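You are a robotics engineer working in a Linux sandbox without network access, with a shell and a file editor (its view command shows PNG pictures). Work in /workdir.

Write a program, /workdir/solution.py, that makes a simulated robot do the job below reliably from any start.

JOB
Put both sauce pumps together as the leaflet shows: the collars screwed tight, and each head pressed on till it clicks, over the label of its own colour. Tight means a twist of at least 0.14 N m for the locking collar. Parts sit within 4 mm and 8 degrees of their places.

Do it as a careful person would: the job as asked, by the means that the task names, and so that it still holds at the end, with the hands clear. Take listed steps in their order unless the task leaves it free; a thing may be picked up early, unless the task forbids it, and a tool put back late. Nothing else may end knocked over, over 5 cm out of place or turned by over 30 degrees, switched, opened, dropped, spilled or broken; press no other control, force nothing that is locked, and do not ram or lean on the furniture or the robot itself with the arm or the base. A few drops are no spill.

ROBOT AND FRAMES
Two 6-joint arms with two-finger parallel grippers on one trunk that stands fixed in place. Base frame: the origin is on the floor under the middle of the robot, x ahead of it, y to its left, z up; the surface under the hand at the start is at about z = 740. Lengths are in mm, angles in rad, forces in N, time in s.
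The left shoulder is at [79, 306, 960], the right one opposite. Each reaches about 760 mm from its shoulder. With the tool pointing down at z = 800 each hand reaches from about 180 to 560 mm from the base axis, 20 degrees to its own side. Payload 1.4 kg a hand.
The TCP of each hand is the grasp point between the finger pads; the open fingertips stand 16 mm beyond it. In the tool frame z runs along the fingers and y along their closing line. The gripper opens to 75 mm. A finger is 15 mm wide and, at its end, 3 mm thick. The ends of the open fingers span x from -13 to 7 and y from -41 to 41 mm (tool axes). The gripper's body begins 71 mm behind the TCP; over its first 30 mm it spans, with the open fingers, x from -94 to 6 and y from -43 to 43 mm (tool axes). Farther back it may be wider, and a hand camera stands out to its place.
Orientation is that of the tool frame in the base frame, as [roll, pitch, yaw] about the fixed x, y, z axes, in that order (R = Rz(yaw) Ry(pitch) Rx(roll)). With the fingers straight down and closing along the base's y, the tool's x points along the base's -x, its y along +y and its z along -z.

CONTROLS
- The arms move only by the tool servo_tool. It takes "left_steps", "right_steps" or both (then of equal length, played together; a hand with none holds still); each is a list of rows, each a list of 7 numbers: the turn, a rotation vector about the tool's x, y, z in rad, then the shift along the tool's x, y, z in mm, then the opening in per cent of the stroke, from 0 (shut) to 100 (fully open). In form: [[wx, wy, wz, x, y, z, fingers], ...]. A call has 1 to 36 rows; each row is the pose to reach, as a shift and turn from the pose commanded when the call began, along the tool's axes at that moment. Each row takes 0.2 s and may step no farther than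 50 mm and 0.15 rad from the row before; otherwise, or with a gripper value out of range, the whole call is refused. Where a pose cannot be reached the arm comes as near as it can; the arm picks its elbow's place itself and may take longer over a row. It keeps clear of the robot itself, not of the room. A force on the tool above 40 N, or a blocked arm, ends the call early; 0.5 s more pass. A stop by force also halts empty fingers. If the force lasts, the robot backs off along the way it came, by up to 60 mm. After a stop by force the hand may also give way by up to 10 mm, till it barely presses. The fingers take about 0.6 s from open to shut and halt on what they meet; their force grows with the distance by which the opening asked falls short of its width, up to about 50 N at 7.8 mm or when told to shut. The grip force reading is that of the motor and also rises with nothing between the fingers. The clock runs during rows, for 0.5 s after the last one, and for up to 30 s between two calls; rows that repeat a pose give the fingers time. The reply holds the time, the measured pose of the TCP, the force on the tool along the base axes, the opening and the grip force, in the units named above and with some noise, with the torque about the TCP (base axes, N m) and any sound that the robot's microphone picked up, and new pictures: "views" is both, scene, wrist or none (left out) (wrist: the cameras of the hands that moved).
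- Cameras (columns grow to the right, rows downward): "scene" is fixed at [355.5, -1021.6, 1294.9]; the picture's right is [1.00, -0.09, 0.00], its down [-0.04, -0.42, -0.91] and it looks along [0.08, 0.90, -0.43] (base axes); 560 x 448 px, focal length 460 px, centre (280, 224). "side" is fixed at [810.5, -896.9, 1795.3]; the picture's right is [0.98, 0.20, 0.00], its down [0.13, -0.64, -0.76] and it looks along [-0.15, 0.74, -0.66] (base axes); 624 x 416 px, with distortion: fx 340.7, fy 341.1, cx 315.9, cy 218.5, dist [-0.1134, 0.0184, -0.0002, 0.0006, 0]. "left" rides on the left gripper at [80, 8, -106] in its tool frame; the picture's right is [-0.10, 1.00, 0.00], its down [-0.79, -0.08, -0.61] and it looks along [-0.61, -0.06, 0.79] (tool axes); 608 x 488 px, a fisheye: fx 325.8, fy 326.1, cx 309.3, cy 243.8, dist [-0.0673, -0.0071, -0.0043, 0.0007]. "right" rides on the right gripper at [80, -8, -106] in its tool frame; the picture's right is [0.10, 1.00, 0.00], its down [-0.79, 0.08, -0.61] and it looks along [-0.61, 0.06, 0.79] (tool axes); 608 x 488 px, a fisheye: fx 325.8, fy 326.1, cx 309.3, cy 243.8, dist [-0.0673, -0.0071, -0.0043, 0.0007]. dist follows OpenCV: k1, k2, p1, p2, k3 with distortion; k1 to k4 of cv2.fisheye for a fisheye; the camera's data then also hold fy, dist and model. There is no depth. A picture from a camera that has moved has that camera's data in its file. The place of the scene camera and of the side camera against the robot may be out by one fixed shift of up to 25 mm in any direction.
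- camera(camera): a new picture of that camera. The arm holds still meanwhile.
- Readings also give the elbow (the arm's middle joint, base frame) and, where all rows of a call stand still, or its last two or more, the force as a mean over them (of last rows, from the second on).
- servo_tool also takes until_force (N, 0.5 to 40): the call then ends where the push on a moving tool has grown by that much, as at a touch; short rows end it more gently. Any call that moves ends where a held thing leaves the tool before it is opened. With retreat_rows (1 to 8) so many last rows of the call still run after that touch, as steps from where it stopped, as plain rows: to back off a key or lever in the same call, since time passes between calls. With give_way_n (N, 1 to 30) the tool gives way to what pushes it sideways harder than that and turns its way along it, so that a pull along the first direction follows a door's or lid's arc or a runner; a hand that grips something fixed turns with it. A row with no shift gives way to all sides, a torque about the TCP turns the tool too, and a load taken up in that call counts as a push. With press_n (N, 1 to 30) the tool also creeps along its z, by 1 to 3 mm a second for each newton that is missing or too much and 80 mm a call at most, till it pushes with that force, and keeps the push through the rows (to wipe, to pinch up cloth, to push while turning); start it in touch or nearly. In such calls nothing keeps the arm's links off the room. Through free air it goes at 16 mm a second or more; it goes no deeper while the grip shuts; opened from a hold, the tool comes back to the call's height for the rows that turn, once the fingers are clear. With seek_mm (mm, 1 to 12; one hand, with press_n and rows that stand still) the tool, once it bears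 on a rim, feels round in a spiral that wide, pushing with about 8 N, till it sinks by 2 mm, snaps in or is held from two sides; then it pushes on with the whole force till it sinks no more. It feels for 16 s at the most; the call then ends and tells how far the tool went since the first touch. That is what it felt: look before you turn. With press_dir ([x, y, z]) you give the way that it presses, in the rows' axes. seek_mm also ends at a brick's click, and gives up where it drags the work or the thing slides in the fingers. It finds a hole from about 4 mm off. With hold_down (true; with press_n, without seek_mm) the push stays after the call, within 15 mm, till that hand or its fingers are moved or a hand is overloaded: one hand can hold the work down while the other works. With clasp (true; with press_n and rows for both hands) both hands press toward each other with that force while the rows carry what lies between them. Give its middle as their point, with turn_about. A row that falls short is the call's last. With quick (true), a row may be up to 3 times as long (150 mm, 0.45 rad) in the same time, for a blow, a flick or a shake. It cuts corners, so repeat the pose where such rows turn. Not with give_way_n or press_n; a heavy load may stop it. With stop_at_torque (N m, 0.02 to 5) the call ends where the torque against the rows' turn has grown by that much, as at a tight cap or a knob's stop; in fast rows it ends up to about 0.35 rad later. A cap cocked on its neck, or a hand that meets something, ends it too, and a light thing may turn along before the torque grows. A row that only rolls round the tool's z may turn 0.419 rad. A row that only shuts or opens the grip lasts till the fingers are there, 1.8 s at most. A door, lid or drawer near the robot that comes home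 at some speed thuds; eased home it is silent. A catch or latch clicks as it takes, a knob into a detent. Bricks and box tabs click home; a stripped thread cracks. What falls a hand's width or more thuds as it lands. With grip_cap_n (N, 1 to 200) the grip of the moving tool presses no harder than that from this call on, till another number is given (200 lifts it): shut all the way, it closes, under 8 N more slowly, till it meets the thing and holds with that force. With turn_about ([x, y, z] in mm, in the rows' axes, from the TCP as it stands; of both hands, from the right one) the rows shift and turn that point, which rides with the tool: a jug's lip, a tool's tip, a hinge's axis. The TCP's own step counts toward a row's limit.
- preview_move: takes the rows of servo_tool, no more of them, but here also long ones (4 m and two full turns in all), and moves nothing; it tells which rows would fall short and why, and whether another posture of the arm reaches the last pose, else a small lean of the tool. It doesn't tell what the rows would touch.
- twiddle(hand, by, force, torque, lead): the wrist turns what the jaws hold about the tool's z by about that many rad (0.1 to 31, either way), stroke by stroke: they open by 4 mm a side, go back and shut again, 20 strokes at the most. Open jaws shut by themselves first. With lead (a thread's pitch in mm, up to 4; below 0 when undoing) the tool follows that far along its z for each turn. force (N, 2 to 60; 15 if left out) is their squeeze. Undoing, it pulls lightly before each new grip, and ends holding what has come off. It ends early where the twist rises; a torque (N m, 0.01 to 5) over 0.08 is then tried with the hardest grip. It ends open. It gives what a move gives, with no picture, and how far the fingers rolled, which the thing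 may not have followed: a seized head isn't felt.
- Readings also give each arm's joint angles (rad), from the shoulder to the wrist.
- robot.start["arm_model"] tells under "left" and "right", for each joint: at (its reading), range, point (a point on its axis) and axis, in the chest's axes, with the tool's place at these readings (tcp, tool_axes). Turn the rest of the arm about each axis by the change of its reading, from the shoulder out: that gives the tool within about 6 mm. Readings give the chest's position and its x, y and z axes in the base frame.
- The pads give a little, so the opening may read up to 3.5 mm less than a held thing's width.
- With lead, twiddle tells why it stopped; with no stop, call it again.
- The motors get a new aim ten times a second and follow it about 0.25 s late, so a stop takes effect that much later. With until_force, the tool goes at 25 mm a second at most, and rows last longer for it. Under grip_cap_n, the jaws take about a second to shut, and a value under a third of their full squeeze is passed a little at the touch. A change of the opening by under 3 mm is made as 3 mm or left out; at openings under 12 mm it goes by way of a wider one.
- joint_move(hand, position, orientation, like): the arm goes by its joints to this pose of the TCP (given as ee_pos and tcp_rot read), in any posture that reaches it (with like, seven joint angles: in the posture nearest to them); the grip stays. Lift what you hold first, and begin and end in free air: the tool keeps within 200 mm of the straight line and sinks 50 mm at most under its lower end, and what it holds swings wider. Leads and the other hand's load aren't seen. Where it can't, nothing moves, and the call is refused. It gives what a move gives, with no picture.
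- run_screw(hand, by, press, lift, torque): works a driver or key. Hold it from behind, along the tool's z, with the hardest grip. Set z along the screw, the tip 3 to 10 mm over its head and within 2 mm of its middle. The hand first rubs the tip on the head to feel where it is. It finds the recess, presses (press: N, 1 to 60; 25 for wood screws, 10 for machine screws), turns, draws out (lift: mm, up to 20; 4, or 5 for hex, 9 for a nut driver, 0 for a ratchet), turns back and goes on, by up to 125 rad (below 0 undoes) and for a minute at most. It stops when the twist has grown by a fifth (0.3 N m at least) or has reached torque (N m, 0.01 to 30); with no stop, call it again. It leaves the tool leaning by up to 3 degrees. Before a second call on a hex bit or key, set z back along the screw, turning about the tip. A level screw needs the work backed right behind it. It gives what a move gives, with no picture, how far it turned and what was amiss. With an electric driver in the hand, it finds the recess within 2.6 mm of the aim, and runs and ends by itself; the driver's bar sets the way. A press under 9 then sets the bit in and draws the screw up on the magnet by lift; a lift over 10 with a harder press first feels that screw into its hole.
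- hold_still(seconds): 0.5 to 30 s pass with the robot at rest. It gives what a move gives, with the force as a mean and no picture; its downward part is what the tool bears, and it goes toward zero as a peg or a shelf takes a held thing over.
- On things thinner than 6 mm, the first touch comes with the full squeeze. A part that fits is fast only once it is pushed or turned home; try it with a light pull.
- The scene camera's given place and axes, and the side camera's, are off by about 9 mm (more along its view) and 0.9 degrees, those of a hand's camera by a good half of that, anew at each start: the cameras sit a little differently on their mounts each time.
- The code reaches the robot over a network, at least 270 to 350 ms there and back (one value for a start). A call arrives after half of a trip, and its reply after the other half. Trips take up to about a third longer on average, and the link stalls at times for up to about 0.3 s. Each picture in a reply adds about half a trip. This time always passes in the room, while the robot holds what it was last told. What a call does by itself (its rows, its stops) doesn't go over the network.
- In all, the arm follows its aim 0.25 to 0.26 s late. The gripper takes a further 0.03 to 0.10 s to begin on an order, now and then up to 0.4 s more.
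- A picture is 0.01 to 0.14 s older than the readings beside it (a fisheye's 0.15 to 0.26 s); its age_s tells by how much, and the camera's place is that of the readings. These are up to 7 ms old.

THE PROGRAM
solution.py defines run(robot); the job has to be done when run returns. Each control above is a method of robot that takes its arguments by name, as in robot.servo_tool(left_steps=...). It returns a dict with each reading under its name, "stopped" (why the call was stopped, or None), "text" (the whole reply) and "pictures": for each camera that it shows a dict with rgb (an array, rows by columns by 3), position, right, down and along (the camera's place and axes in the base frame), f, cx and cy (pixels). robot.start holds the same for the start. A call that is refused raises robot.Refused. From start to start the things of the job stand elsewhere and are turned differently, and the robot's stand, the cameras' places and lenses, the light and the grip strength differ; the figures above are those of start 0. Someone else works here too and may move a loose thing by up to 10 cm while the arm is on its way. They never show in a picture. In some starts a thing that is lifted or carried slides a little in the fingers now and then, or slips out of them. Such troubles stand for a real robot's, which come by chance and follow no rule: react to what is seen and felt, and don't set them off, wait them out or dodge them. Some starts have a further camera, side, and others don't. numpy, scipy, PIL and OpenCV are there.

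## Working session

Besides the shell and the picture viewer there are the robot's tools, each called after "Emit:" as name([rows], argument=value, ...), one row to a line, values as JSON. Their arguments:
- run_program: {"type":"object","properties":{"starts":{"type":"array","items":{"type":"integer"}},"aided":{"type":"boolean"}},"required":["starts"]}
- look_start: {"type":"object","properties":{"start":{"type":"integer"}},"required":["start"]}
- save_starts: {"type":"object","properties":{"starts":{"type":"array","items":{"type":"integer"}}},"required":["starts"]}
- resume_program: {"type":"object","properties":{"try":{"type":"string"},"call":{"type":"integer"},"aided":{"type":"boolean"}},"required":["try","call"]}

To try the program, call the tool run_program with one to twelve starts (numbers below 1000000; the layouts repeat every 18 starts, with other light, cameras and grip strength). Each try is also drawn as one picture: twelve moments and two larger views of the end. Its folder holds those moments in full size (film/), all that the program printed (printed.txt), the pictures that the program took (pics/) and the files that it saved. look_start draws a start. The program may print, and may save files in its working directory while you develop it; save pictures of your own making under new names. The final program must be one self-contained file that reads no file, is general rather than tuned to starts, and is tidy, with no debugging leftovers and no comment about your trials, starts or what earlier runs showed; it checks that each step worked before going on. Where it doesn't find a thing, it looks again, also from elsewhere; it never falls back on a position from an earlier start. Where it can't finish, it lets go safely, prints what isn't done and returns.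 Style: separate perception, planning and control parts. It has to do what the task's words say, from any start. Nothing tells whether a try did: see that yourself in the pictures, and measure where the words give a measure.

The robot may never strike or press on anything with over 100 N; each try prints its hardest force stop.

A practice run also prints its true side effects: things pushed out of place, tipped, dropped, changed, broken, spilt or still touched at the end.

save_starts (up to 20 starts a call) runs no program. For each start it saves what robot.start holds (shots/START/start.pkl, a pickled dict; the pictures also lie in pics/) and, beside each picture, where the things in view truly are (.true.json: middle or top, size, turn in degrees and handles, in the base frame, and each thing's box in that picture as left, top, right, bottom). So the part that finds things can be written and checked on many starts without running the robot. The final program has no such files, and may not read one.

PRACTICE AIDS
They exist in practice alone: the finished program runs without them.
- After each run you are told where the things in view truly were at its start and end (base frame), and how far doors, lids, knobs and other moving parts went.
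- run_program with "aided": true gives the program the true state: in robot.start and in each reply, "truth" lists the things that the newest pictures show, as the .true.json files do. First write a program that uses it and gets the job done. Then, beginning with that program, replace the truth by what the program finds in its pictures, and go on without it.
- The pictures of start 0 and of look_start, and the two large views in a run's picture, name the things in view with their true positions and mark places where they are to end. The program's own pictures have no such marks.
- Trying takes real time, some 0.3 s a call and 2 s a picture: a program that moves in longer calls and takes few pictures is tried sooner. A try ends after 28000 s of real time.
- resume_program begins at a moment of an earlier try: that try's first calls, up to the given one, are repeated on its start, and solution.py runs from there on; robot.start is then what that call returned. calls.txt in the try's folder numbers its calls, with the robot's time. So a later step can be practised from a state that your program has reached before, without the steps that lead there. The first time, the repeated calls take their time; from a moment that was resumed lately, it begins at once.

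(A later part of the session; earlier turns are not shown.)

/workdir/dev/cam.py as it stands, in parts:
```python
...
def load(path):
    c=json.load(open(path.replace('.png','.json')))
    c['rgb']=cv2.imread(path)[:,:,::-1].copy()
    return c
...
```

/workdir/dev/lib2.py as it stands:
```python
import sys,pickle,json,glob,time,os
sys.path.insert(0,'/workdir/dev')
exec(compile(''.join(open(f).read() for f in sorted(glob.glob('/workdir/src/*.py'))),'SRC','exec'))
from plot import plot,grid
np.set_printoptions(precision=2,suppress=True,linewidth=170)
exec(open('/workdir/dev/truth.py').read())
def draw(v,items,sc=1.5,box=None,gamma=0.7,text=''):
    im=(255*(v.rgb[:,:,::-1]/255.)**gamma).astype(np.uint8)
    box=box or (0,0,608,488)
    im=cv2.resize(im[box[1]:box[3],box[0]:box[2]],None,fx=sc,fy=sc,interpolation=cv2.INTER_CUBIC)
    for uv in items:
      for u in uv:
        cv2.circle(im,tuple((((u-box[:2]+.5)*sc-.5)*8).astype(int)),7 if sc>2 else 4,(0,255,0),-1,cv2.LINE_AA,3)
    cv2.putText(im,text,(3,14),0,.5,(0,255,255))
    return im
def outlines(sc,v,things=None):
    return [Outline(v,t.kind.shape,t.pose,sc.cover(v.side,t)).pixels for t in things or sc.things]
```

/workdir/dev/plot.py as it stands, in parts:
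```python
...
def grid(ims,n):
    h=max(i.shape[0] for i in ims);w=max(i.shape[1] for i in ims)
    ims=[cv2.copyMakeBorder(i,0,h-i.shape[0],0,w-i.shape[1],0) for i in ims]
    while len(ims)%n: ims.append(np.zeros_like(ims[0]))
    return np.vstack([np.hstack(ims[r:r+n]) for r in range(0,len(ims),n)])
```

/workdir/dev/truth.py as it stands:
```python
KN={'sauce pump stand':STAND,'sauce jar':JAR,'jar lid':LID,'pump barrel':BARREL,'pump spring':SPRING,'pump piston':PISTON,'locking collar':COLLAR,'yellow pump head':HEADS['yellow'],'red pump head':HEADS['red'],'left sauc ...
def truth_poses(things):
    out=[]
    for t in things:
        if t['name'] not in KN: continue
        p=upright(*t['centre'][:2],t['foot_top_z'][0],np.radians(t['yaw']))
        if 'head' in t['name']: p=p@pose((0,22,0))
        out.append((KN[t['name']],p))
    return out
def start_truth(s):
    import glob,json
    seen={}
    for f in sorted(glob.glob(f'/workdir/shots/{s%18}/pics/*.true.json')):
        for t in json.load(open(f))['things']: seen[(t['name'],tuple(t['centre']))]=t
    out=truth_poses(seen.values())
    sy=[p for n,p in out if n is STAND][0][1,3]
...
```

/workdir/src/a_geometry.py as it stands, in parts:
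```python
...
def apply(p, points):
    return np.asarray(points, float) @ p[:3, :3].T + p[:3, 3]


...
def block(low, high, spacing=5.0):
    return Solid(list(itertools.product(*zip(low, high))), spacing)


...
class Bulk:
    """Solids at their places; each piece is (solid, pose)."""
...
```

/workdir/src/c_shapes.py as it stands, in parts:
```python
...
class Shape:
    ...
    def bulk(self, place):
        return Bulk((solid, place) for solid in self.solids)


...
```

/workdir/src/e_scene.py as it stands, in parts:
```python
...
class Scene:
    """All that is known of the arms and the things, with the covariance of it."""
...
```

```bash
    for nm,sg in (('left',1),('right',-1)):
        if not any(n is TRAYS[nm] for n,p in out):
            pi=[p for n,p in out if n is PISTON and (p[1,3]-sy)*sg>0][0]
            out.append((TRAYS[nm],pi@pose((-12*sg,-5,-4))))
    return sorted(out,key=lambda x:(x[0] is not STAND,'tray' not in x[0].name))
E
cat > dev/t16.py <<'E'
exec(open('/workdir/dev/lib2.py').read())
O=pickle.load(open('dev/views0.pkl','rb'))+pickle.load(open('dev/views1.pkl','rb'))
cams,B,D,intr=pickle.load(open('dev/ba.pkl','rb'))
Q={}
for st in (0,4,15):
  d=pickle.load(open(f'shots/{st}/start.pkl','rb'));sc=Scene(d);T=start_truth(st)
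  for k,p in T: sc.add(k,p,spread(1,.3,.003,.01))
  for side in SIDES:
    E=[];t=time.time()
    for i,(o,c) in enumerate([(o,c) for o,c in zip(O,cams) if o['st']==st and o['side']==side][:16]):
        v=View(o['pic'],side,{side:Stance(o['l']['qm'],np.clip((o['l']['qc']-o['l']['qm'])/.01,-1,1),75)})
        if i<3: f=sc.study_fingers(v);print('fingers',round(f.quality,2),sc.arms[side].errors[MOUNT][:3],end=' ')
        sc.aim(v);e0=difference(v.camera,c);F=sc.study(v,sc.things);e1=difference(v.camera,c)
        E.append([np.linalg.norm(e0[:3]),np.linalg.norm(e1[:3]),57*np.linalg.norm(e1[3:])])
        for th,f in F.items():
            if f.extent: Q.setdefault(th.kind.name,[]).append(f.quality)
    print();print(st,side,round(time.time()-t,1));print(np.array(E).T.round(1))
  print([(t.kind.name,difference(t.pose,p)[:3].round(1).tolist()) for t,(k,p) in zip(sc.things,T)])
for k,q in Q.items(): print(k,len(q),np.percentile(q,[2,10,25,50,90]))
E
export OMP_NUM_THREADS=1 OPENBLAS_NUM_THREADS=1; python dev/t16.py
```

```text
fingers 0.96 [-2.36 -1.08  6.92] fingers 0.98 [-2.47 -1.17  7.07] fingers 0.93 [-2.65 -1.    7.13] 
0 left 1.8
[[5.  0.9 6.2 2.4 3.4 2.5 3.1 3.  1.6 2.3 1.1 1.2 2.  1.3 1.2 2.3]
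 [1.2 2.  1.  1.6 3.4 2.3 2.9 2.3 1.8 1.7 1.3 1.4 1.8 1.5 1.4 2.1]
 [0.1 0.3 0.2 0.1 0.3 0.3 0.3 0.3 0.3 0.1 0.1 0.1 0.2 0.1 0.1 0.2]]
fingers 0.96 [-4.27 -4.46  3.69] fingers 0.97 [-4.38 -4.72  3.77] fingers 0.96 [-4.48 -4.73  3.78] 
0 right 1.9
[[20.2  4.1  3.1  2.7  1.   1.6  1.4  2.2  1.4  1.4  1.6  1.3  1.6  1.2  1.   1.3]
 [ 1.5  1.6  0.7  1.1  0.8  1.5  1.7  1.4  0.6  0.9  1.2  1.2  1.4  0.9  1.2  1.3]
 [ 0.1  0.1  0.4  0.1  0.2  0.1  0.1  0.1  0.1  0.2  0.3  0.3  0.4  0.2  0.3  0.3]]
[('stand', [-0.1, -1.2, -0.3]), ('left tray', [-0.0, -0.4, 0.4]), ('right tray', [-0.1, -0.5, 0.3]), ('jar', [1.2, 3.1, 0.8]), ('lid', [-0.9, 1.4, 0.2]), ('barrel', [0.8, 1.6, -0.1]), ('spring', [0.6, 1.7, -1.3]), ('piston', [-0.0, 0.0, -0.1]), ('jar', [0.4, -1.7, 0.5]), ('lid', [-0.1, -1.5, 0.0]), ('barrel', [0.2, 0.1, 0.1]), ('spring', [-1.0, -1.6, -0.5]), ('piston', [-0.2, -0.8, 0.0]), ('collar', [0.4, 1.3, -0.2]), ('yellow head', [-0.4, -1.3, -0.0]), ('collar', [-0.1, -1.6, 0.1]), ('red head', [-0.9, 1.2, -0.0])]
fingers 0.94 [ 1.91 -1.76 -3.85] fingers 0.98 [ 1.81 -2.07 -3.9 ] fingers 0.9 [ 1.79 -2.24 -3.92] 
4 left 1.9
[[4.5 3.4 4.5 2.1 2.7 1.8 2.6 2.8 2.8 2.6 0.9 1.7 1.9 0.8 2.4 1.9]
 [1.8 3.3 3.4 1.4 2.3 1.3 2.5 2.8 3.1 1.5 1.1 1.5 1.7 1.5 1.8 1.5]
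 [0.2 0.4 0.5 0.2 0.3 0.1 0.3 0.4 0.4 0.2 0.1 0.1 0.2 0.2 0.2 0.1]]
fingers 0.97 [  2.57  -7.31 -10.41] fingers 0.88 [  2.5   -7.52 -10.56] fingers 0.93 [  2.77  -7.23 -10.69] 
4 right 1.8
[[4.1 5.1 1.9 1.8 0.1 2.  1.5 2.7 2.4 3.3 3.  3.1 3.1 3.8 2.6 2.6]
 [1.7 3.8 1.8 1.9 0.8 1.5 1.5 2.4 2.3 2.5 2.6 2.9 3.  3.4 2.5 2.4]
 [0.2 0.6 0.1 0.4 0.2 0.1 0.1 0.2 0.3 0.3 0.3 0.3 0.3 0.4 0.3 0.3]]
[('stand', [0.7, -0.1, -0.8]), ('right tray', [-0.4, 0.6, 1.1]), ('left tray', [-0.2, -1.4, 0.6]), ('jar', [0.3, 2.1, 0.8]), ('lid', [-1.1, 1.1, 0.2]), ('barrel', [0.9, 1.1, -0.3]), ('spring', [0.3, -0.0, -0.6]), ('piston', [0.4, -0.1, -0.3]), ('jar', [-0.1, -0.5, 0.6]), ('lid', [-0.0, -0.5, 0.1]), ('barrel', [0.5, -0.6, -0.2]), ('spring', [-0.6, -1.0, -1.2]), ('piston', [-0.7, -0.9, 0.2]), ('collar', [0.0, 0.8, -0.2]), ('yellow head', [0.0, 0.0, 0.0]), ('collar', [0.5, -1.0, 0.0]), ('red head', [-0.6, 0.4, 0.0])]
fingers 0.96 [-2.04 -1.05 -2.91] fingers 0.97 [-2.03 -1.46 -2.9 ] fingers 0.95 [-2.02 -1.82 -2.93] 
15 left 2.0
[[11.8  4.1  4.7  5.4  1.8  2.6  2.2  1.4  3.3  2.   2.5  2.7  2.9  2.6  2.7  2.7]
 [ 2.3  2.2  1.7  1.8  1.6  2.   1.4  1.8  3.6  2.2  2.5  2.8  2.8  2.8  2.9  2.7]
 [ 0.3  0.2  0.3  0.1  0.2  0.3  0.1  0.1  0.4  0.1  0.2  0.3  0.3  0.3  0.3  0.3]]
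fingers 0.74 [ 2.72  6.5  -0.3 ] fingers 0.9 [2.56 6.95 0.16] fingers 0.86 [2.49 7.2  0.32] 
15 right 1.9
[[11.5  3.9  3.1  3.   3.6  2.4  2.2  3.2  1.6  1.6  2.7  1.9  2.3  2.6  2.   1.8]
 [ 2.9  2.8  1.2  2.1  1.7  1.2  1.5  1.8  1.5  1.8  1.9  1.8  2.5  2.6  2.3  1.8]
 [ 0.4  0.6  0.2  0.2  0.1  0.1  0.1  0.4  0.4  0.5  0.5  0.5  0.7  0.7  0.6  0.4]]
[('stand', [0.2, 0.1, -0.6]), ('right tray', [-0.3, -0.3, 0.1]), ('left tray', [0.3, -0.1, 0.2]), ('jar', [1.0, 2.6, 0.6]), ('lid', [0.1, 2.0, -0.1]), ('barrel', [-0.7, 1.1, -0.1]), ('spring', [0.7, 1.2, -0.3]), ('piston', [0.3, 1.1, -0.2]), ('jar', [0.7, -2.5, 0.5]), ('lid', [-0.6, -1.6, 0.2]), ('barrel', [0.1, -1.4, 0.1]), ('spring', [-0.7, -1.4, -0.5]), ('piston', [-0.3, -1.2, -0.1]), ('collar', [-0.2, 1.2, -0.0]), ('yellow head', [0.0, -2.2, 0.1]), ('collar', [-0.0, -1.2, -0.1]), ('red head', [-0.4, 2.6, 0.2])]
stand 96 [0.59 0.65 0.68 0.75 0.84]
left tray 84 [0.32 0.51 0.69 0.78 0.91]
right tray 94 [0.33 0.49 0.62 0.81 0.95]
lid 100 [0.42 0.51 0.58 0.68 0.76]
jar 84 [0.48 0.54 0.62 0.72 0.82]
spring 105 [0.67 0.78 0.83 0.89 0.95]
piston 74 [0.51 0.59 0.71 0.79 0.86]
collar 123 [0.64 0.71 0.84 0.92 0.96]
red head 56 [0.71 0.75 0.81 0.91 0.94]
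barrel 75 [0.45 0.61 0.68 0.74 0.84]
yellow head 26 [0.27 0.38 0.44 0.6  0.78]
```

```bash
cd /workdir && export OMP_NUM_THREADS=1 OPENBLAS_NUM_THREADS=1 && cat > dev/t17.py <<'E'
exec(open('/workdir/dev/lib2.py').read())
ims=[]
for s,cam in ((0,'scene'),(4,'scene'),(7,'scene'),(2,'scene')):
    d=pickle.load(open(f'shots/{s}/start.pkl','rb'));sc=Scene(d);p=d['pictures'][cam]
    R=np.array([p[k] for k in ('right','down','along')]);im=cv2.resize((255*(p['rgb'][:,:,::-1]/255.)**.6).astype(np.uint8),None,fx=1.5,fy=1.5)
    B=sc.arms['left'].bulk()+sc.arms['right'].bulk()+Bulk([(block((-160,-450,800),(150,450,893)),np.eye(4))])
    for so,pl in B.pieces:
        L=(apply(pl,so.outline)-p['position'])@R.T;u=(L[:,:2]/L[:,2:]*p['f']+(p['cx'],p['cy']))*1.5
        for x in u[L[:,2]>50][::2]: cv2.circle(im,tuple(x.astype(int)),0,(0,255,0),-1)
    ims.append(im)
cv2.imwrite('v/a.jpg',grid(ims,2))
E
python dev/t17.py
```

```text
(no output)
```

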